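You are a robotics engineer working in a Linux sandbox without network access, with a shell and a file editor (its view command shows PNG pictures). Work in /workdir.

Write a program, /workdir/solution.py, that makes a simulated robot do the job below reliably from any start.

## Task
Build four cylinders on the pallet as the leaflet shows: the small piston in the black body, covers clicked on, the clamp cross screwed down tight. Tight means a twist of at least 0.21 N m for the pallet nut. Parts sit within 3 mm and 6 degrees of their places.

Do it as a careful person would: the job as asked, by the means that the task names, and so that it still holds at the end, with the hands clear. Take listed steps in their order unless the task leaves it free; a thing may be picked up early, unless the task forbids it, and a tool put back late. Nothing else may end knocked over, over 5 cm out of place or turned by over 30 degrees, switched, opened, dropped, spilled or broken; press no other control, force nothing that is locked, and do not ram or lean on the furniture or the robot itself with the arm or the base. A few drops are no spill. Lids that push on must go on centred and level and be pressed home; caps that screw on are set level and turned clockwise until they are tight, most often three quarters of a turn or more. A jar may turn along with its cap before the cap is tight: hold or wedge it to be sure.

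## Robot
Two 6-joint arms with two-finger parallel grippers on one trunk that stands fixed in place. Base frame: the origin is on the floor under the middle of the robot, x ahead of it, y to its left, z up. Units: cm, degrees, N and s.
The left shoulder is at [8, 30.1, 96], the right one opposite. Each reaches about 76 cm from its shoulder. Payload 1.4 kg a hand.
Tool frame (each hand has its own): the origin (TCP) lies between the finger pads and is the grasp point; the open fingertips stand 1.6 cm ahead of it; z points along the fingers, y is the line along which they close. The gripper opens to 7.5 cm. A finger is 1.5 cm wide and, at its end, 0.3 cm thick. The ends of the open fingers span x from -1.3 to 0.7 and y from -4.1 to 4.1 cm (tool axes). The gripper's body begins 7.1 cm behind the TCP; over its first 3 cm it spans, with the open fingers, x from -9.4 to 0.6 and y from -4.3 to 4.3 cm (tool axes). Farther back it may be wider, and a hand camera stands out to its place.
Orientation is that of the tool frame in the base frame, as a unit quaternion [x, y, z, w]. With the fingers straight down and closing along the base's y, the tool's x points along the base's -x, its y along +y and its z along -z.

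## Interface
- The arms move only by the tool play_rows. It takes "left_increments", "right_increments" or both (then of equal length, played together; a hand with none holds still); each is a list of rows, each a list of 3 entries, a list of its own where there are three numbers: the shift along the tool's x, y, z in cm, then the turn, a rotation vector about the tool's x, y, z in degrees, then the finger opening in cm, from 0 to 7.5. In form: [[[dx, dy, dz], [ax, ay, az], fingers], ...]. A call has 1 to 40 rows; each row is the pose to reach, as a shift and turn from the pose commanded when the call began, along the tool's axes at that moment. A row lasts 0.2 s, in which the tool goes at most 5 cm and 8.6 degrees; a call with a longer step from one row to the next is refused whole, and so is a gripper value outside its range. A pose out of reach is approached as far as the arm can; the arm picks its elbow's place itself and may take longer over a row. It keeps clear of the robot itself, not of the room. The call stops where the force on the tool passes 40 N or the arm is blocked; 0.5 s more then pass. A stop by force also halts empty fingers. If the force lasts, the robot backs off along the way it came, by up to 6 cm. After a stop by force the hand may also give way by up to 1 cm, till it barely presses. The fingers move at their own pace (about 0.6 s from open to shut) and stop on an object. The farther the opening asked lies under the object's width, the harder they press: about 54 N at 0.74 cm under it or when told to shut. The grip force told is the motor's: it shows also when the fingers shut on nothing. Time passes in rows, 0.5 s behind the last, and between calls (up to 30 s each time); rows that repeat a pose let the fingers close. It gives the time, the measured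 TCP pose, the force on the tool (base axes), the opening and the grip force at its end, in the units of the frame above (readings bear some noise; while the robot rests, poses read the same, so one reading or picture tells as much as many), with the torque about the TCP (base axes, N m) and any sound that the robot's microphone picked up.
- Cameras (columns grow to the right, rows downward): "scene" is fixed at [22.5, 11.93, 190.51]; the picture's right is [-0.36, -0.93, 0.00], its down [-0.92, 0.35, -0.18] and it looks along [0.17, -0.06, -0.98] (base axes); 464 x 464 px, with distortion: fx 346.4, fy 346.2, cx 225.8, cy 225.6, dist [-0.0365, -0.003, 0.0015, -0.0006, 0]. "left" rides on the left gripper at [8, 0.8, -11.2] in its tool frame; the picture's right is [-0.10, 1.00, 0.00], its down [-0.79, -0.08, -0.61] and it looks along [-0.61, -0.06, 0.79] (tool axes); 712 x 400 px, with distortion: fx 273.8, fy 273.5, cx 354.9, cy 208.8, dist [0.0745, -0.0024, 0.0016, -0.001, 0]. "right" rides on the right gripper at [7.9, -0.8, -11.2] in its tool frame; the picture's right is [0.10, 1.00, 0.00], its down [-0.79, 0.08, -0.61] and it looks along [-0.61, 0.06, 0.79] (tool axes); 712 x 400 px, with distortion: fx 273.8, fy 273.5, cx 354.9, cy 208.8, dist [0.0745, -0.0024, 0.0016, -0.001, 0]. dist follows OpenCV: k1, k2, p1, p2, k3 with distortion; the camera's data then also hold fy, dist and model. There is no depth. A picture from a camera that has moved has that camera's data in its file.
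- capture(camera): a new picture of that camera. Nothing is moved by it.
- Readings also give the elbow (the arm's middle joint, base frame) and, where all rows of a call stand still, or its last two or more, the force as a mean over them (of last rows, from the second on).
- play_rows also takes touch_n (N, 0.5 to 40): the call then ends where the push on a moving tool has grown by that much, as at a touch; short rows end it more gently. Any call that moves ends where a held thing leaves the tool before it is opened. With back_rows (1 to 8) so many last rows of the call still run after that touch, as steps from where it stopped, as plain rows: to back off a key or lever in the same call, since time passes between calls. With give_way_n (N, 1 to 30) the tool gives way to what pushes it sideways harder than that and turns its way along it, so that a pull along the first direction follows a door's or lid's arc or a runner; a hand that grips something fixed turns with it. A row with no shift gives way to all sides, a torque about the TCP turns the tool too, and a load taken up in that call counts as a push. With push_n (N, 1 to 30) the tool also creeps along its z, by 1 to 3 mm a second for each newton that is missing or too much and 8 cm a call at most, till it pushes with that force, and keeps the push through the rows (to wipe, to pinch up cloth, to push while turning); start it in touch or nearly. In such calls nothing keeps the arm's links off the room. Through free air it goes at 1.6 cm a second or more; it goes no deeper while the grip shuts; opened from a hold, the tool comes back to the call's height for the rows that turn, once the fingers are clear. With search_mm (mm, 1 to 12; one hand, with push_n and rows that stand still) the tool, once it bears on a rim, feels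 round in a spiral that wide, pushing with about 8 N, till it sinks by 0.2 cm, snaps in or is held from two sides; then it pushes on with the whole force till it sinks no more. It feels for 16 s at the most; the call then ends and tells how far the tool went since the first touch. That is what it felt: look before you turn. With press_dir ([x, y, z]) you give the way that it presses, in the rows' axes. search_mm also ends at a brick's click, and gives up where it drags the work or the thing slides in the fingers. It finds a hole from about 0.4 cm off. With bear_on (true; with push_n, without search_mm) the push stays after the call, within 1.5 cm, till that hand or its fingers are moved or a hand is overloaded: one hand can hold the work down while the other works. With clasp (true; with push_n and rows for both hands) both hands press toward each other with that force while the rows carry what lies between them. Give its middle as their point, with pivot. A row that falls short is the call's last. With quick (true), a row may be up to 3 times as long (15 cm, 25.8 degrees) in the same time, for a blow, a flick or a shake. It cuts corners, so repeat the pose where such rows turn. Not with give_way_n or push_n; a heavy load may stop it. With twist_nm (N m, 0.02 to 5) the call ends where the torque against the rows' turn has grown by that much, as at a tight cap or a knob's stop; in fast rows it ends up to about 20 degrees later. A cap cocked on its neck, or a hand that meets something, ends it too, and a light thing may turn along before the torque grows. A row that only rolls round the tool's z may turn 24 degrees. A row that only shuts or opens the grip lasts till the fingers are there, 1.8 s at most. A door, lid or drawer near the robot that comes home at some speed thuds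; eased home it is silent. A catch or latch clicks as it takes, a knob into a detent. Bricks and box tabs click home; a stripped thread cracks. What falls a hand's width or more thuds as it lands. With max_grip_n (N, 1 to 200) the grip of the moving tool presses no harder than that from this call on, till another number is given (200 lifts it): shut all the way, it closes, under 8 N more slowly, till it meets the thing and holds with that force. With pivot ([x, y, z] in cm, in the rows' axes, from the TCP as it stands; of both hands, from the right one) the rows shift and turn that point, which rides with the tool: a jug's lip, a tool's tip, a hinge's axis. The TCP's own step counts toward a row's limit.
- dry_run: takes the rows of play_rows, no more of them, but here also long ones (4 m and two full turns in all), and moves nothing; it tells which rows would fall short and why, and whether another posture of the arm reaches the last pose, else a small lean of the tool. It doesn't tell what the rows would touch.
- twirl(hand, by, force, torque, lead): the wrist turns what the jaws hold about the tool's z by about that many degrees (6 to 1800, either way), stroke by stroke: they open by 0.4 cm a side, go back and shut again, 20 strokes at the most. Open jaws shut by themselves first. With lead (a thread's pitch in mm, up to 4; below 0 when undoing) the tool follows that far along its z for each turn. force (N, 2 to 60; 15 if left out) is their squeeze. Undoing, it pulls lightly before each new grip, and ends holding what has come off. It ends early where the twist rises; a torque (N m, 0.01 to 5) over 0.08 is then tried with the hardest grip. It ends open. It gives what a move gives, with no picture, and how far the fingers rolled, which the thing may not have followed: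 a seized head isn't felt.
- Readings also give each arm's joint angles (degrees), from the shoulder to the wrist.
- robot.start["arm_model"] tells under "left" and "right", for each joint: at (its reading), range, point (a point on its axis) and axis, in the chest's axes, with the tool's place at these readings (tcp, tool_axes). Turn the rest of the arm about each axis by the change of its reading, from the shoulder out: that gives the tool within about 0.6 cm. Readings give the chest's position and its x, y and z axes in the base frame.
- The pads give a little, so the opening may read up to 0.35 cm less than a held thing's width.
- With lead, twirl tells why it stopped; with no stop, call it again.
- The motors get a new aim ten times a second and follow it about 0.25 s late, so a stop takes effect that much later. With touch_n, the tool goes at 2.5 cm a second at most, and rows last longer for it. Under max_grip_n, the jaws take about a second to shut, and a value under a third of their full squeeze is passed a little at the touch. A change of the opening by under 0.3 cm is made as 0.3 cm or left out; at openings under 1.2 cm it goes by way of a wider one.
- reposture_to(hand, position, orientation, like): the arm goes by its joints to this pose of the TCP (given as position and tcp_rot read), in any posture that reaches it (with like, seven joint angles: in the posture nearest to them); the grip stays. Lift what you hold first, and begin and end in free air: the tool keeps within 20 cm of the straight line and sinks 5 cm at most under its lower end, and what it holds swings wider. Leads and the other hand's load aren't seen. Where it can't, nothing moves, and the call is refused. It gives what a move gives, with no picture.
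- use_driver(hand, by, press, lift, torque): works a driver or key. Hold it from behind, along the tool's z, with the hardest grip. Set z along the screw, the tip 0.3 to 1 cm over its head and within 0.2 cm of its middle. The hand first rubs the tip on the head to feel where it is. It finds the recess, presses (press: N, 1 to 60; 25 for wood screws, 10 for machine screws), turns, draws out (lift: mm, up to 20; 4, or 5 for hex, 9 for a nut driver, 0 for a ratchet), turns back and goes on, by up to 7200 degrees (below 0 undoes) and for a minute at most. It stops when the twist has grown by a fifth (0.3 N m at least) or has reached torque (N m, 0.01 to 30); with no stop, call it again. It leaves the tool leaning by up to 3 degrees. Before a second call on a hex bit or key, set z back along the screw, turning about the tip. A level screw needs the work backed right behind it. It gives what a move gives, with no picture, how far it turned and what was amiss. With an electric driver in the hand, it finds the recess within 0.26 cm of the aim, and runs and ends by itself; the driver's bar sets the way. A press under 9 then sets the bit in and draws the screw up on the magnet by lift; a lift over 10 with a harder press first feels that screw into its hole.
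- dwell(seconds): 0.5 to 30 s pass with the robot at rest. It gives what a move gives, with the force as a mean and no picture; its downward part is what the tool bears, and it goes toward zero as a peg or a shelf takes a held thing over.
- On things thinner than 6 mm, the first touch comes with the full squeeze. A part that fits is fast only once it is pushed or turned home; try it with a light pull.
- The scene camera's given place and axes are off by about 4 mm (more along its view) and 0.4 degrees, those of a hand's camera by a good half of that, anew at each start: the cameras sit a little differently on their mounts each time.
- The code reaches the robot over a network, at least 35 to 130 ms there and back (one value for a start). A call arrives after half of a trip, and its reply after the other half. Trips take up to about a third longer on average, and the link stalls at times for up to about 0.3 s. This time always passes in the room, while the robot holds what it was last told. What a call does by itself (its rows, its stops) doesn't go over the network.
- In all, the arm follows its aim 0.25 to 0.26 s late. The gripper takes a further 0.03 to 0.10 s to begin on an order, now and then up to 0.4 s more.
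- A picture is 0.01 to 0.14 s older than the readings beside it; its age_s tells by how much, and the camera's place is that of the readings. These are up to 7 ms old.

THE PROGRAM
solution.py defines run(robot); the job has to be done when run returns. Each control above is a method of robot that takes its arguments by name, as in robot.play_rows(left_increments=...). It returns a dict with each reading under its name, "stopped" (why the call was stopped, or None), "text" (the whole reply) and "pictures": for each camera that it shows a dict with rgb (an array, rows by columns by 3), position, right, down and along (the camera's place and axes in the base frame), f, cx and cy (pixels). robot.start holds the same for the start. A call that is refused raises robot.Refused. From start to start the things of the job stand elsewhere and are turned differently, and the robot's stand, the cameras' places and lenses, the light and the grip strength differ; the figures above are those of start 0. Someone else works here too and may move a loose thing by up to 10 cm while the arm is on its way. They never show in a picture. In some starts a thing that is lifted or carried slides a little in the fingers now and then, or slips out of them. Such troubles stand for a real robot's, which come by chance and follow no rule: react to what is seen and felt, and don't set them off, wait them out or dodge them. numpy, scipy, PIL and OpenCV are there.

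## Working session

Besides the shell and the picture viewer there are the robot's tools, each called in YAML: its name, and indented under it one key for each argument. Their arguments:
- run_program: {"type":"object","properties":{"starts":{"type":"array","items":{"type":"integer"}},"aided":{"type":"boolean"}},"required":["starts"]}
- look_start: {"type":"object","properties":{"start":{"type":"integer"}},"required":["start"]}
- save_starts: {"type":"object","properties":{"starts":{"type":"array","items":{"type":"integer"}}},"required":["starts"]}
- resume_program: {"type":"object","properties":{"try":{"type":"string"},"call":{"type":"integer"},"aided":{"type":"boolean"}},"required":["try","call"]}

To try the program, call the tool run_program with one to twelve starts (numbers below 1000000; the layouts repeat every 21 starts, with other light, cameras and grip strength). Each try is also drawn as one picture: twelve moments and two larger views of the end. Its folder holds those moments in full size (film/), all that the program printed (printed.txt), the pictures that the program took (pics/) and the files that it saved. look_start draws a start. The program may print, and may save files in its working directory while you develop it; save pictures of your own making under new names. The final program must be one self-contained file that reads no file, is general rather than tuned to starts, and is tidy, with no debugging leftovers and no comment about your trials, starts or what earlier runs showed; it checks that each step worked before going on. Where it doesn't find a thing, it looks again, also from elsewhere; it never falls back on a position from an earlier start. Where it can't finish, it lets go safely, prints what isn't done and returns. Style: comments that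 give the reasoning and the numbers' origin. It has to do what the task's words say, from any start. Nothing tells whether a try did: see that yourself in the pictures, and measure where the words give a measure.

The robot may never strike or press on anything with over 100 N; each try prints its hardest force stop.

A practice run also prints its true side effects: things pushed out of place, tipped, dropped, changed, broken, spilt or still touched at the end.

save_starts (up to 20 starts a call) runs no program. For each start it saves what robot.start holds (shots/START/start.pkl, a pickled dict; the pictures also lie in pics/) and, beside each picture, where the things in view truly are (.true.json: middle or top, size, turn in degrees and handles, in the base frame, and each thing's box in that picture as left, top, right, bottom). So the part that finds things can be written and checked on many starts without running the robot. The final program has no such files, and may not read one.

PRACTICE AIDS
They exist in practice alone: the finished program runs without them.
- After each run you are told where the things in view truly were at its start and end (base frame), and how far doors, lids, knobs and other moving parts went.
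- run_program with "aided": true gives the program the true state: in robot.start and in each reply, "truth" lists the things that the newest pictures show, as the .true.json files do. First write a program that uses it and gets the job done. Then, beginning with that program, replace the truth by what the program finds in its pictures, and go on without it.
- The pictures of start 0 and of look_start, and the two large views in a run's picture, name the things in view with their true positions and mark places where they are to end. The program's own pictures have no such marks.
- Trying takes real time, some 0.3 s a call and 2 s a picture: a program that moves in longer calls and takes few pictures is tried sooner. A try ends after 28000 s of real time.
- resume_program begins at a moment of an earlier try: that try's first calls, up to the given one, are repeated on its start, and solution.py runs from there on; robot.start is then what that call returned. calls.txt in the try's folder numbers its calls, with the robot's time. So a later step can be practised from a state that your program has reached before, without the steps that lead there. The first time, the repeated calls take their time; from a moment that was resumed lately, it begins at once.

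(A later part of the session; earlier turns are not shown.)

run_program:
  starts: [1,2,6,7,8,9,10,11,12,13,14,15]
  aided: true

```text
start 1: the program ran to its end; ended at 1012 s after 729 calls; force stops 0; side effects: none; picture: runs/014_start1/film.png
truly, at the start (base frame, cm): cylinder pallet middle [56.9, 26.0, 78.0], turned 94.0 degrees; cylinder body middle [44.6, 35.3, 75.6], turned 94.0 degrees; large piston middle [42.3, -32.3, 76.3], turned -118.0 degrees; return spring middle [33.7, -32.3, 74.8], turned 137.0 degrees; cylinder body middle [43.4, 22.6, 75.6], turned 54.0 degrees; small piston middle [41.3, 14.1, 76.3], turned 121.0 degrees; return spring middle [46.9, -0.9, 74.8], turned 4.0 degrees; cylinder body middle [62.5, 38.6, 75.6], turned 81.0 degrees; large piston middle [52.2, -42.8, 76.3], turned -156.0 degrees; return spring middle [39.6, -27.8, 74.8], turned 13.0 degrees; cylinder body middle [68.3, 4.4, 75.6], turned -68.0 degrees; large piston middle [44.3, -41.1, 76.3], turned -149.0 degrees; return spring middle [38.2, -35.4, 74.8], turned -87.0 degrees; clamp cross middle [62.0, -24.1, 75.1], turned -141.0 degrees; cylinder cover middle [49.8, 41.8, 74.7], turned 107.0 degrees; cylinder cover middle [43.0, -7.4, 74.7], turned -166.0 degrees
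truly, at the end (base frame, cm): cylinder pallet middle [56.5, 2.0, 79.0], turned -90.0 degrees; cylinder body middle [60.0, 5.3, 77.4], turned 7.0 degrees; large piston middle [53.2, -1.4, 78.5], turned -83.0 degrees; cylinder body middle [59.9, -1.5, 77.4], turned 67.0 degrees; small piston middle [60.0, -1.5, 78.5], turned 99.0 degrees; cylinder body middle [53.2, 5.3, 77.4], turned 47.0 degrees; large piston middle [60.0, 5.3, 78.5], turned -99.0 degrees; cylinder body middle [53.1, -1.4, 77.4], turned -50.0 degrees; large piston middle [53.2, 5.4, 78.5], turned -100.0 degrees; clamp cross middle [56.6, 1.9, 81.1], turned -91.0 degrees; cylinder cover middle [59.9, -1.5, 79.2], turned 61.0 degrees; cylinder cover middle [60.0, 5.3, 79.2], turned -171.0 degrees; cylinder cover middle [53.1, -1.4, 79.2], turned 17.0 degrees; cylinder cover middle [53.2, 5.3, 79.2], turned 107.0 degrees; pallet nut middle [56.5, 2.0, 83.5], turned 130.0 degrees; green patch lead middle [55.4, 63.0, 74.3]
done
real 2016 cpu 99

start 2: the program ran to its end; ended at 959 s after 649 calls; force stops 0; side effects: none; picture: runs/014_start2/film.png
truly, at the start (base frame, cm): cylinder pallet middle [69.1, 33.3, 78.0], turned -127.0 degrees; cylinder body middle [43.2, 20.2, 75.6], turned -144.0 degrees; large piston middle [57.0, 10.3, 76.3], turned 115.0 degrees; return spring middle [37.9, -35.3, 74.8], turned 71.0 degrees; cylinder body middle [50.1, 15.5, 75.6], turned 178.0 degrees; small piston middle [52.0, -41.9, 76.3], turned 39.0 degrees; return spring middle [44.4, -39.7, 74.8], turned 51.0 degrees; cylinder body middle [41.0, 29.8, 75.6], turned -64.0 degrees; large piston middle [40.2, -28.3, 76.3], turned -42.0 degrees; return spring middle [60.7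, -37.6, 74.8], turned 150.0 degrees; cylinder body middle [36.2, 38.0, 75.6], turned -64.0 degrees; large piston middle [36.3, -43.2, 76.3], turned -120.0 degrees; return spring middle [72.9, -35.6, 74.8], turned 137.0 degrees; clamp cross middle [59.3, -23.6, 75.1], turned 100.0 degrees; cylinder cover middle [42.0, -6.1, 74.7], turned 91.0 degrees; cylinder cover middle [63.8, 18.7, 74.7], turned -95.0 degrees
truly, at the end (base frame, cm): cylinder pallet middle [56.5, -3.0, 79.0], turned -90.0 degrees; cylinder body middle [60.0, 0.3, 77.4], turned 163.0 degrees; large piston middle [53.2, 0.4, 78.5], turned 100.0 degrees; cylinder body middle [59.9, -6.5, 77.4], turned -146.0 degrees; small piston middle [59.9, -6.5, 78.5], turned 79.0 degrees; cylinder body middle [53.2, 0.4, 77.4], turned -101.0 degrees; large piston middle [53.2, -6.4, 78.5], turned -23.0 degrees; cylinder body middle [53.1, -6.4, 77.4], turned -84.0 degrees; large piston middle [60.0, 0.4, 78.5], turned -60.0 degrees; clamp cross middle [56.6, -3.0, 81.1], turned 89.0 degrees; cylinder cover middle [59.9, -6.5, 79.2], turned 96.0 degrees; cylinder cover middle [53.1, -6.4, 79.2], turned -99.0 degrees; cylinder cover middle [53.2, 0.4, 79.2], turned -135.0 degrees; cylinder cover middle [60.0, 0.3, 79.2], turned 132.0 degrees; pallet nut middle [56.5, -3.0, 83.5], turned -85.0 degrees; yellow plug middle [37.0, 69.0, 74.7], turned 157.0 degrees
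done
real 2066 cpu 97

start 6: the program ran to its end; ended at 912 s after 699 calls; force stops 0; side effects: none; picture: runs/014_start6/film.png
truly, at the start (base frame, cm): cylinder pallet middle [67.1, 43.3, 78.0], turned 161.0 degrees; cylinder body middle [37.7, 55.0, 75.6], turned -166.0 degrees; large piston middle [47.6, -2.9, 76.3], turned -51.0 degrees; return spring middle [34.7, 16.7, 74.8], turned 40.0 degrees; cylinder body middle [68.9, 21.6, 75.6], turned 153.0 degrees; small piston middle [40.7, 4.3, 76.3], turned 150.0 degrees; return spring middle [39.0, -19.7, 74.8], turned -147.0 degrees; cylinder body middle [49.0, 30.0, 75.6], turned 13.0 degrees; large piston middle [34.7, -22.3, 76.3], turned 171.0 degrees; return spring middle [45.5, -11.6, 74.8], turned 48.0 degrees; cylinder body middle [42.6, 29.3, 75.6], turned -94.0 degrees; large piston middle [33.9, -6.1, 76.3], turned 109.0 degrees; return spring middle [35.1, 3.1, 74.8], turned -85.0 degrees; clamp cross middle [58.0, -7.4, 75.1], turned 124.0 degrees; cylinder cover middle [34.1, 21.9, 74.7], turned 91.0 degrees; cylinder cover middle [42.3, 10.3, 74.7], turned -84.0 degrees
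truly, at the end (base frame, cm): cylinder pallet middle [56.5, 12.0, 79.0], turned -90.0 degrees; cylinder body middle [53.0, 8.6, 77.4], turned 153.0 degrees; large piston middle [59.9, 15.3, 78.5], turned -28.0 degrees; cylinder body middle [59.8, 8.5, 77.4], turned 138.0 degrees; cylinder body middle [53.2, 15.4, 77.4], turned -8.0 degrees; large piston middle [53.1, 8.6, 78.5], turned -151.0 degrees; cylinder body middle [59.9, 15.3, 77.4], turned -75.0 degrees; large piston middle [53.2, 15.3, 78.5], turned 142.0 degrees; clamp cross middle [56.5, 12.0, 81.1], turned 178.0 degrees; cylinder cover middle [59.9, 15.3, 79.2], turned 110.0 degrees; cylinder cover middle [59.8, 8.5, 79.2], turned -78.0 degrees; cylinder cover middle [53.2, 15.4, 79.2], turned -74.0 degrees; cylinder cover middle [53.0, 8.6, 79.2], turned -172.0 degrees; pallet nut middle [56.5, 12.0, 83.5], turned -18.0 degrees; green patch lead middle [47.2, 73.0, 74.3]; green patch lead middle [55.4, 73.0, 74.3]
done
real 2032 cpu 101

start 7: the program ran to its end; ended at 192 s after 193 calls; force stops 0; side effects: none; picture: runs/014_start7/film.png
truly, at the start (base frame, cm): cylinder pallet middle [56.6, 42.2, 78.0], turned -127.0 degrees; cylinder body middle [31.7, 29.3, 75.6], turned 3.0 degrees; large piston middle [59.5, 18.9, 76.3], turned 126.0 degrees; return spring middle [34.1, -29.1, 74.8], turned 52.0 degrees; cylinder body middle [34.4, 2.1, 75.6], turned -156.0 degrees; small piston middle [35.7, -22.1, 76.3], turned -52.0 degrees; return spring middle [38.7, 10.2, 74.8], turned 67.0 degrees; cylinder body middle [40.7, 34.7, 75.6], turned -87.0 degrees; large piston middle [38.9, -6.4, 76.3], turned 121.0 degrees; return spring middle [51.5, -24.9, 74.8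], turned -20.0 degrees; cylinder body middle [42.9, 23.2, 75.6], turned -78.0 degrees; large piston middle [49.1, -17.6, 76.3], turned 101.0 degrees; return spring middle [29.2, -17.3, 74.8], turned 170.0 degrees; clamp cross middle [58.6, -12.2, 75.1], turned 164.0 degrees; cylinder cover middle [42.0, 45.9, 74.7], turned -47.0 degrees; cylinder cover middle [30.0, 22.8, 74.7], turned 149.0 degrees
truly, at the end (base frame, cm): cylinder body middle [31.7, 29.3, 75.6], turned 3.0 degrees; return spring middle [34.1, -29.1, 74.8], turned 52.0 degrees; cylinder body middle [34.4, 2.1, 75.6], turned -156.0 degrees; small piston middle [35.7, -22.1, 76.3], turned -52.0 degrees; return spring middle [38.7, 10.2, 74.8], turned 67.0 degrees; large piston middle [38.9, -6.4, 76.3], turned 121.0 degrees; return spring middle [51.5, -24.9, 74.8], turned -20.0 degrees; cylinder body middle [42.9, 23.2, 75.6], turned -78.0 degrees; large piston middle [49.1, -17.6, 76.3], turned 101.0 degrees; return spring middle [29.2, -17.3, 74.8], turned 170.0 degrees; clamp cross middle [58.6, -12.2, 75.1], turned 164.0 degrees; cylinder cover middle [30.0, 22.8, 74.7], turned 149.0 degrees; pallet nut middle [41.2, -16.3, 75.3], turned -12.0 degrees
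not done: no pallet is to be seen
real 467 cpu 31

start 8: the program ran to its end; ended at 981 s after 669 calls; force stops 0; side effects: none; picture: runs/014_start8/film.png
truly, at the start (base frame, cm): cylinder pallet middle [54.5, 32.6, 78.0], turned -105.0 degrees; cylinder body middle [30.9, 44.7, 75.6], turned 163.0 degrees; large piston middle [39.4, -37.1, 76.3], turned -146.0 degrees; return spring middle [28.2, -15.9, 74.8], turned -2.0 degrees; cylinder body middle [35.5, 35.2, 75.6], turned -165.0 degrees; small piston middle [41.9, -5.6, 76.3], turned 43.0 degrees; return spring middle [65.3, -27.9, 74.8], turned 154.0 degrees; cylinder body middle [37.4, 48.1, 75.6], turned 105.0 degrees; large piston middle [60.8, -7.1, 76.3], turned 20.0 degrees; return spring middle [33.9, -4.4, 74.8], turned -34.0 degrees; cylinder body middle [34.8, 1.4, 75.6], turned -79.0 degrees; large piston middle [39.4, -28.1, 76.3], turned 31.0 degrees; return spring middle [27.6, -9.2, 74.8], turned 107.0 degrees; clamp cross middle [55.1, -17.1, 75.1], turned 95.0 degrees; cylinder cover middle [30.3, 18.4, 74.7], turned 136.0 degrees; cylinder cover middle [36.9, -13.2, 74.7], turned -103.0 degrees
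truly, at the end (base frame, cm): cylinder pallet middle [51.5, 7.0, 79.0], turned -90.0 degrees; cylinder body middle [48.1, 3.6, 77.4], turned 113.0 degrees; large piston middle [55.0, 10.4, 78.5], turned -92.0 degrees; cylinder body middle [54.8, 3.5, 77.4], turned 154.0 degrees; small piston middle [54.8, 3.5, 78.5], turned 57.0 degrees; cylinder body middle [48.1, 10.3, 77.4], turned 51.0 degrees; large piston middle [48.1, 10.3, 78.5], turned 41.0 degrees; cylinder body middle [55.0, 10.3, 77.4], turned -15.0 degrees; large piston middle [48.1, 3.6, 78.5], turned 65.0 degrees; clamp cross middle [51.5, 6.9, 81.1], turned 89.0 degrees; cylinder cover middle [48.1, 10.3, 79.2], turned 151.0 degrees; cylinder cover middle [54.8, 3.5, 79.2], turned -79.0 degrees; cylinder cover middle [48.1, 3.6, 79.2], turned 175.0 degrees; cylinder cover middle [55.0, 10.3, 79.2], turned 49.0 degrees; pallet nut middle [51.5, 7.0, 83.5], turned 104.0 degrees; yellow patch lead middle [34.0, 68.0, 74.3]
done
real 1916 cpu 104

start 9: the program ran to its end; ended at 149 s after 114 calls; force stops 0; side effects: none; picture: runs/014_start9/film.png
truly, at the start (base frame, cm): cylinder pallet middle [58.7, 32.4, 78.0], turned -105.0 degrees; cylinder body middle [46.5, 32.3, 75.6], turned 9.0 degrees; large piston middle [67.4, -8.0, 76.3], turned 90.0 degrees; return spring middle [51.4, -23.0, 74.8], turned -9.0 degrees; cylinder body middle [44.5, 2.1, 75.6], turned -87.0 degrees; small piston middle [34.8, -40.8, 76.3], turned -67.0 degrees; return spring middle [56.9, -39.8, 74.8], turned -92.0 degrees; cylinder body middle [63.2, 16.7, 75.6], turned 27.0 degrees; large piston middle [39.0, -10.9, 76.3], turned 128.0 degrees; return spring middle [38.6, -24.8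, 74.8], turned 60.0 degrees; cylinder body middle [69.6, 0.0, 75.6], turned 175.0 degrees; large piston middle [36.6, -34.5, 76.3], turned 157.0 degrees; return spring middle [34.1, -26.1, 74.8], turned -163.0 degrees; clamp cross middle [63.3, -24.6, 75.1], turned 173.0 degrees; cylinder cover middle [34.7, 5.8, 74.7], turned 31.0 degrees; cylinder cover middle [45.2, 9.6, 74.7], turned 36.0 degrees
truly, at the end (base frame, cm): cylinder pallet middle [56.5, -3.0, 79.0], turned -90.0 degrees; cylinder body middle [59.9, 0.4, 77.4], turned -70.0 degrees; large piston middle [67.4, -8.0, 76.3], turned 90.0 degrees; return spring middle [51.4, -23.0, 74.8], turned -9.0 degrees; cylinder body middle [59.8, -6.5, 77.4], turned -57.0 degrees; small piston middle [34.8, -40.8, 76.3], turned -67.0 degrees; return spring middle [56.9, -39.8, 74.8], turned -92.0 degrees; cylinder body middle [53.1, 0.4, 77.4], turned 12.0 degrees; large piston middle [39.0, -10.9, 76.3], turned 128.0 degrees; return spring middle [38.6, -24.8, 74.8], turned 60.0 degrees; cylinder body middle [69.6, 0.0, 75.6], turned 175.0 degrees; large piston middle [36.6, -34.5, 76.3], turned 157.0 degrees; return spring middle [34.1, -26.1, 74.8], turned -163.0 degrees; clamp cross middle [63.3, -24.6, 75.1], turned 173.0 degrees; cylinder cover middle [34.7, 5.8, 74.7], turned 31.0 degrees; cylinder cover middle [45.2, 9.6, 74.7], turned 36.0 degrees
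not done: no red body is within reach
real 347 cpu 17

start 10: the program ran to its end; ended at 267 s after 228 calls; force stops 0; side effects: none; picture: runs/014_start10/film.png
truly, at the start (base frame, cm): cylinder pallet middle [70.5, 33.0, 78.0], turned -17.0 degrees; cylinder body middle [34.4, 8.7, 75.6], turned -46.0 degrees; large piston middle [67.0, -1.0, 76.3], turned 6.0 degrees; return spring middle [63.9, -36.5, 74.8], turned -4.0 degrees; cylinder body middle [42.8, -2.0, 75.6], turned 53.0 degrees; small piston middle [50.3, -20.0, 76.3], turned 29.0 degrees; return spring middle [48.7, -36.0, 74.8], turned 88.0 degrees; cylinder body middle [37.1, 21.1, 75.6], turned -83.0 degrees; large piston middle [39.9, -38.5, 76.3], turned -34.0 degrees; return spring middle [31.5, -11.7, 74.8], turned 162.0 degrees; cylinder body middle [60.9, 18.6, 75.6], turned -39.0 degrees; large piston middle [48.5, -42.5, 76.3], turned 25.0 degrees; return spring middle [38.0, -22.1, 74.8], turned -165.0 degrees; clamp cross middle [62.3, -23.4, 75.1], turned -63.0 degrees; cylinder cover middle [53.6, 21.4, 74.7], turned 101.0 degrees; cylinder cover middle [36.5, -29.1, 74.7], turned 59.0 degrees
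truly, at the end (base frame, cm): cylinder pallet middle [56.5, -3.1, 79.0], turned -90.0 degrees; cylinder body middle [34.4, 8.7, 75.6], turned -46.0 degrees; large piston middle [66.5, -4.8, 76.3], turned 66.0 degrees; return spring middle [63.9, -36.5, 74.8], turned -4.0 degrees; cylinder body middle [42.8, -2.0, 75.6], turned 53.0 degrees; small piston middle [50.3, -20.0, 76.3], turned 29.0 degrees; return spring middle [48.7, -36.0, 74.8], turned 88.0 degrees; large piston middle [39.9, -38.5, 76.3], turned -34.0 degrees; return spring middle [31.5, -11.7, 74.8], turned 162.0 degrees; cylinder body middle [59.9, 0.3, 77.4], turned -104.0 degrees; large piston middle [48.5, -42.5, 76.3], turned 25.0 degrees; return spring middle [38.0, -22.1, 74.8], turned -165.0 degrees; clamp cross middle [62.3, -23.4, 75.1], turned -63.0 degrees; cylinder cover middle [53.6, 21.4, 74.7], turned 101.0 degrees; cylinder cover middle [36.5, -29.1, 74.7], turned 59.0 degrees; cylinder cover middle [64.2, 11.1, 74.7], turned 37.0 degrees
not done: no black body is to be seen
real 599 cpu 36

start 11: the program ran to its end; ended at 934 s after 664 calls; force stops 0; side effects: none; picture: runs/014_start11/film.png
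truly, at the start (base frame, cm): cylinder pallet middle [56.7, 20.2, 78.0], turned -85.0 degrees; cylinder body middle [58.8, 34.7, 75.6], turned 11.0 degrees; large piston middle [57.3, 8.7, 76.3], turned -3.0 degrees; return spring middle [37.9, -47.9, 74.8], turned 140.0 degrees; cylinder body middle [37.1, 0.2, 75.6], turned 163.0 degrees; small piston middle [44.9, -34.9, 76.3], turned 90.0 degrees; return spring middle [65.1, 1.4, 74.8], turned -42.0 degrees; cylinder body middle [32.6, 13.4, 75.6], turned -37.0 degrees; large piston middle [39.7, -43.2, 76.3], turned 124.0 degrees; return spring middle [33.4, -18.4, 74.8], turned 95.0 degrees; cylinder body middle [43.0, 31.5, 75.6], turned 122.0 degrees; large piston middle [42.4, 12.3, 76.3], turned 34.0 degrees; return spring middle [56.8, -43.3, 74.8], turned -118.0 degrees; clamp cross middle [57.6, -22.0, 75.1], turned 88.0 degrees; cylinder cover middle [34.5, -8.4, 74.7], turned 129.0 degrees; cylinder cover middle [34.1, 27.5, 74.7], turned 170.0 degrees
truly, at the end (base frame, cm): cylinder pallet middle [51.5, -3.0, 79.0], turned -90.0 degrees; cylinder body middle [54.9, 0.4, 77.4], turned -73.0 degrees; large piston middle [48.0, -6.3, 78.5], turned -19.0 degrees; cylinder body middle [54.8, -6.4, 77.4], turned 98.0 degrees; small piston middle [54.8, -6.5, 78.5], turned 120.0 degrees; return spring middle [48.0, -6.3, 77.7], turned -53.0 degrees; cylinder body middle [48.2, 0.4, 77.4], turned -40.0 degrees; large piston middle [48.1, 0.4, 78.5], turned 180.0 degrees; cylinder body middle [48.1, -6.3, 77.4], turned 117.0 degrees; large piston middle [54.9, 0.4, 78.5], turned 29.0 degrees; clamp cross middle [51.5, -3.0, 81.1], turned 89.0 degrees; cylinder cover middle [54.8, -6.4, 79.2],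 turned 85.0 degrees; cylinder cover middle [48.2, 0.4, 79.2], turned 140.0 degrees; cylinder cover middle [54.9, 0.4, 79.2], turned -25.0 degrees; cylinder cover middle [48.1, -6.3, 79.2], turned 86.0 degrees; pallet nut middle [51.5, -3.0, 83.5], turned -157.0 degrees
done
real 1926 cpu 112

start 12: the program ran to its end; ended at 925 s after 671 calls; force stops 0; side effects: none; picture: runs/014_start12/film.png
truly, at the start (base frame, cm): cylinder pallet middle [55.6, 41.3, 78.0], turned 94.0 degrees; cylinder body middle [50.7, 24.0, 75.6], turned -106.0 degrees; large piston middle [62.7, 0.5, 76.3], turned 15.0 degrees; return spring middle [39.1, 4.9, 74.8], turned 24.0 degrees; cylinder body middle [31.4, 4.9, 75.6], turned 62.0 degrees; small piston middle [31.8, -21.3, 76.3], turned 170.0 degrees; return spring middle [41.3, -42.3, 74.8], turned 157.0 degrees; cylinder body middle [33.8, 48.2, 75.6], turned 4.0 degrees; large piston middle [64.8, -24.3, 76.3], turned -19.0 degrees; return spring middle [45.4, -11.6, 74.8], turned -176.0 degrees; cylinder body middle [62.9, 9.8, 75.6], turned -175.0 degrees; large piston middle [42.4, -33.1, 76.3], turned -97.0 degrees; return spring middle [30.8, -13.9, 74.8], turned 107.0 degrees; clamp cross middle [54.6, -16.2, 75.1], turned 21.0 degrees; cylinder cover middle [38.9, 10.6, 74.7], turned 63.0 degrees; cylinder cover middle [31.7, -4.4, 74.7], turned 25.0 degrees
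truly, at the end (base frame, cm): cylinder pallet middle [51.5, 2.0, 79.0], turned -90.0 degrees; cylinder body middle [54.9, 5.3, 77.4], turned -77.0 degrees; large piston middle [48.2, 5.3, 78.5], turned 10.0 degrees; cylinder body middle [54.9, -1.5, 77.4], turned 66.0 degrees; cylinder body middle [48.2, 5.3, 77.4], turned -61.0 degrees; large piston middle [48.1, -1.4, 78.5], turned 10.0 degrees; cylinder body middle [48.1, -1.5, 77.4], turned -152.0 degrees; large piston middle [55.0, 5.3, 78.5], turned -53.0 degrees; clamp cross middle [51.5, 1.9, 81.1], turned -1.0 degrees; cylinder cover middle [54.9, 5.3, 79.2], turned 104.0 degrees; cylinder cover middle [48.1, -1.5, 79.2], turned 15.0 degrees; cylinder cover middle [48.2, 5.3, 79.2], turned 138.0 degrees; cylinder cover middle [54.9, -1.5, 79.2], turned -2.0 degrees; pallet nut middle [51.5, 2.0, 83.5], turned -99.0 degrees; yellow patch lead middle [34.0, 63.0, 74.3]; green patch lead middle [42.2, 63.0, 74.3]
done
real 1872 cpu 101

start 13: the program ran to its end; ended at 281 s after 218 calls; force stops 0; side effects: none; picture: runs/014_start13/film.png
truly, at the start (base frame, cm): cylinder pallet middle [52.6, 34.4, 78.0], turned 154.0 degrees; cylinder body middle [29.2, 36.2, 75.6], turned -128.0 degrees; large piston middle [32.3, -33.4, 76.3], turned -7.0 degrees; return spring middle [57.4, -40.3, 74.8], turned -80.0 degrees; cylinder body middle [58.0, 7.1, 75.6], turned -97.0 degrees; small piston middle [41.0, -17.1, 76.3], turned -144.0 degrees; return spring middle [24.3, -12.2, 74.8], turned 124.0 degrees; cylinder body middle [35.8, 43.7, 75.6], turned 138.0 degrees; large piston middle [32.0, -3.1, 76.3], turned 159.0 degrees; return spring middle [29.7, -17.3, 74.8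], turned -139.0 degrees; cylinder body middle [37.6, 23.9, 75.6], turned -60.0 degrees; large piston middle [29.2, -23.9, 76.3], turned 3.0 degrees; return spring middle [33.7, 8.2, 74.8], turned -161.0 degrees; clamp cross middle [55.5, -27.5, 75.1], turned -107.0 degrees; cylinder cover middle [22.2, 15.2, 74.7], turned -70.0 degrees; cylinder cover middle [52.9, -14.4, 74.7], turned -93.0 degrees
truly, at the end (base frame, cm): cylinder pallet middle [39.9, 4.2, 79.4], turned -83.0 degrees; cylinder body middle [29.2, 36.2, 75.6], turned -128.0 degrees; large piston middle [32.3, -33.4, 76.3], turned -7.0 degrees; return spring middle [57.4, -40.3, 74.8], turned -80.0 degrees; cylinder body middle [58.0, 7.1, 75.6], turned -97.0 degrees; small piston middle [41.0, -17.1, 76.3], turned -144.0 degrees; return spring middle [24.3, -12.2, 74.8], turned 124.0 degrees; cylinder body middle [35.8, 43.7, 75.6], turned 138.0 degrees; large piston middle [32.0, -3.1, 76.3], turned 159.0 degrees; return spring middle [29.7, -17.3, 74.8], turned -139.0 degrees; cylinder body middle [37.6, 23.9, 75.6], turned -60.0 degrees; large piston middle [29.2, -23.9, 76.3], turned 3.0 degrees; clamp cross middle [55.5, -27.5, 75.1], turned -107.0 degrees; cylinder cover middle [22.2, 15.2, 74.7], turned -70.0 degrees; cylinder cover middle [52.9, -14.4, 74.7], turned -93.0 degrees; cylinder cover middle [55.3, 13.7, 74.7], turned 15.0 degrees
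not done: no pallet is to be seen
real 531 cpu 38

start 14: the program ran to its end; ended at 171 s after 148 calls; force stops 0; side effects: none; picture: runs/014_start14/film.png
truly, at the start (base frame, cm): cylinder pallet middle [48.0, 26.4, 78.0], turned 177.0 degrees; cylinder body middle [35.4, 38.8, 75.6], turned -7.0 degrees; large piston middle [34.7, 2.0, 76.3], turned 49.0 degrees; return spring middle [33.1, 13.2, 74.8], turned 65.0 degrees; cylinder body middle [29.4, 19.5, 75.6], turned -89.0 degrees; small piston middle [39.9, -35.6, 76.3], turned 67.0 degrees; return spring middle [52.7, -29.8, 74.8], turned 50.0 degrees; cylinder body middle [48.8, 44.5, 75.6], turned -147.0 degrees; large piston middle [27.9, -11.9, 76.3], turned -136.0 degrees; return spring middle [31.5, -7.2, 74.8], turned -176.0 degrees; cylinder body middle [37.9, 52.4, 75.6], turned 36.0 degrees; large piston middle [48.1, -23.6, 76.3], turned -37.0 degrees; return spring middle [43.9, -30.1, 74.8], turned -42.0 degrees; clamp cross middle [40.5, -12.2, 75.1], turned -163.0 degrees; cylinder cover middle [58.6, 8.6, 74.7], turned 102.0 degrees; cylinder cover middle [31.4, 31.6, 74.7], turned 43.0 degrees
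truly, at the end (base frame, cm): cylinder pallet middle [54.9, 27.9, 78.0], turned -179.0 degrees; cylinder body middle [35.4, 38.8, 75.6], turned -7.0 degrees; large piston middle [34.7, 2.0, 76.3], turned 49.0 degrees; return spring middle [33.1, 13.2, 74.8], turned 65.0 degrees; cylinder body middle [29.4, 19.5, 75.6], turned -89.0 degrees; small piston middle [39.9, -35.6, 76.3], turned 67.0 degrees; return spring middle [52.7, -29.8, 74.8], turned 50.0 degrees; cylinder body middle [48.8, 44.5, 75.6], turned -147.0 degrees; large piston middle [27.9, -11.9, 76.3], turned -136.0 degrees; return spring middle [31.5, -7.2, 74.8], turned -176.0 degrees; cylinder body middle [37.9, 52.4, 75.6], turned 36.0 degrees; large piston middle [48.1, -23.6, 76.3], turned -37.0 degrees; return spring middle [43.9, -30.1, 74.8], turned -42.0 degrees; clamp cross middle [40.5, -12.2, 75.1], turned -163.0 degrees; cylinder cover middle [58.6, 8.6, 74.7], turned 102.0 degrees; cylinder cover middle [31.4, 31.6, 74.7], turned 43.0 degrees
not done: the pallet doesn't stay in its place
real 406 cpu 31

start 15: the program ran to its end; ended at 685 s after 504 calls; force stops 0; side effects: none; picture: runs/014_start15/film.png
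truly, at the start (base frame, cm): cylinder pallet middle [54.1, 40.7, 78.0], turned -2.0 degrees; cylinder body middle [54.0, 25.5, 75.6], turned 136.0 degrees; large piston middle [65.6, 4.5, 76.3], turned 27.0 degrees; return spring middle [48.7, -35.7, 74.8], turned 11.0 degrees; cylinder body middle [33.6, 14.5, 75.6], turned 177.0 degrees; small piston middle [37.3, -7.8, 76.3], turned -154.0 degrees; return spring middle [32.6, -10.2, 74.8], turned 62.0 degrees; cylinder body middle [38.2, 33.2, 75.6], turned -121.0 degrees; large piston middle [55.3, -31.6, 76.3], turned -94.0 degrees; return spring middle [29.7, -41.4, 74.8], turned 141.0 degrees; cylinder body middle [37.7, 8.0, 75.6], turned -32.0 degrees; large piston middle [41.0, -15.6, 76.3], turned 57.0 degrees; return spring middle [50.5, -22.6, 74.8], turned -139.0 degrees; clamp cross middle [75.5, -25.6, 75.1], turned -52.0 degrees; cylinder cover middle [30.8, -22.0, 74.7], turned -105.0 degrees; cylinder cover middle [38.0, -2.3, 74.7], turned -69.0 degrees
truly, at the end (base frame, cm): cylinder pallet middle [51.5, 2.0, 79.0], turned -90.0 degrees; cylinder body middle [55.0, 5.4, 77.4], turned 57.0 degrees; large piston middle [48.0, -1.4, 78.5], turned 16.0 degrees; cylinder body middle [54.9, -1.4, 77.4], turned -163.0 degrees; small piston middle [54.8, -1.5, 78.5], turned -159.0 degrees; cylinder body middle [48.1, 5.4, 77.4], turned -156.0 degrees; large piston middle [48.1, 5.4, 78.5], turned -54.0 degrees; cylinder body middle [48.1, -1.4, 77.4], turned -46.0 degrees; large piston middle [55.0, 5.5, 78.5], turned 82.0 degrees; clamp cross middle [75.5, -25.6, 75.1], turned -52.0 degrees; cylinder cover middle [48.1, -1.4, 79.2], turned -95.0 degrees; cylinder cover middle [54.9, -1.4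, 79.2], turned -54.0 degrees; cylinder cover middle [55.0, 5.4, 79.2], turned -63.0 degrees; cylinder cover middle [48.1, 5.4, 79.2], turned -66.0 degrees; pallet nut middle [55.6, -14.8, 75.3], turned -49.0 degrees; yellow patch lead middle [34.0, 63.0, 74.3]
not done: no clamp cross is within reach
real 1351 cpu 63
```

```bash
cd /workdir; ls; wc -l src/*; cat build.sh; ls runs | tail -30
```

```text
__pycache__
build.sh
dev.py
dev_tail.py
ex_base.py
old
pics
runs
shots
solution.py
src
start0
tmp
     9 src/s00_head.py
    66 src/s10_geom.py
   122 src/s20_shape.py
   139 src/s30_parts.py
   199 src/s40_fit.py
    58 src/s45_hand.py
    87 src/s50_kin.py
    87 src/s55_find.py
   288 src/s60_world.py
    65 src/s65_room.py
   194 src/s70_arm.py
   162 src/s75_plan.py
   475 src/s80_job.py
  1951 total
#!/bin/bash
# build.sh [extra file]: the development build; "final": without the harness
cd /workdir
if [ "$1" = final ]; then cat src/s*.py | grep -v '^ *note(' > solution.py; else cat src/s*.py $1 dev_tail.py > solution.py; fi
python -m py_compile solution.py && wc -l solution.py
008_start8
009_start17
010_start17
011_start17
012_start0
012_start1
012_start2
012_start3
012_start4
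012_start6
012_start7
012_start8
013_start1
013_start2
013_start3
013_start6
014_start1
014_start10
014_start11
014_start12
014_start13
014_start14
014_start15
014_start2
014_start6
014_start7
014_start8
014_start9
sol012.py
sol014.py
```

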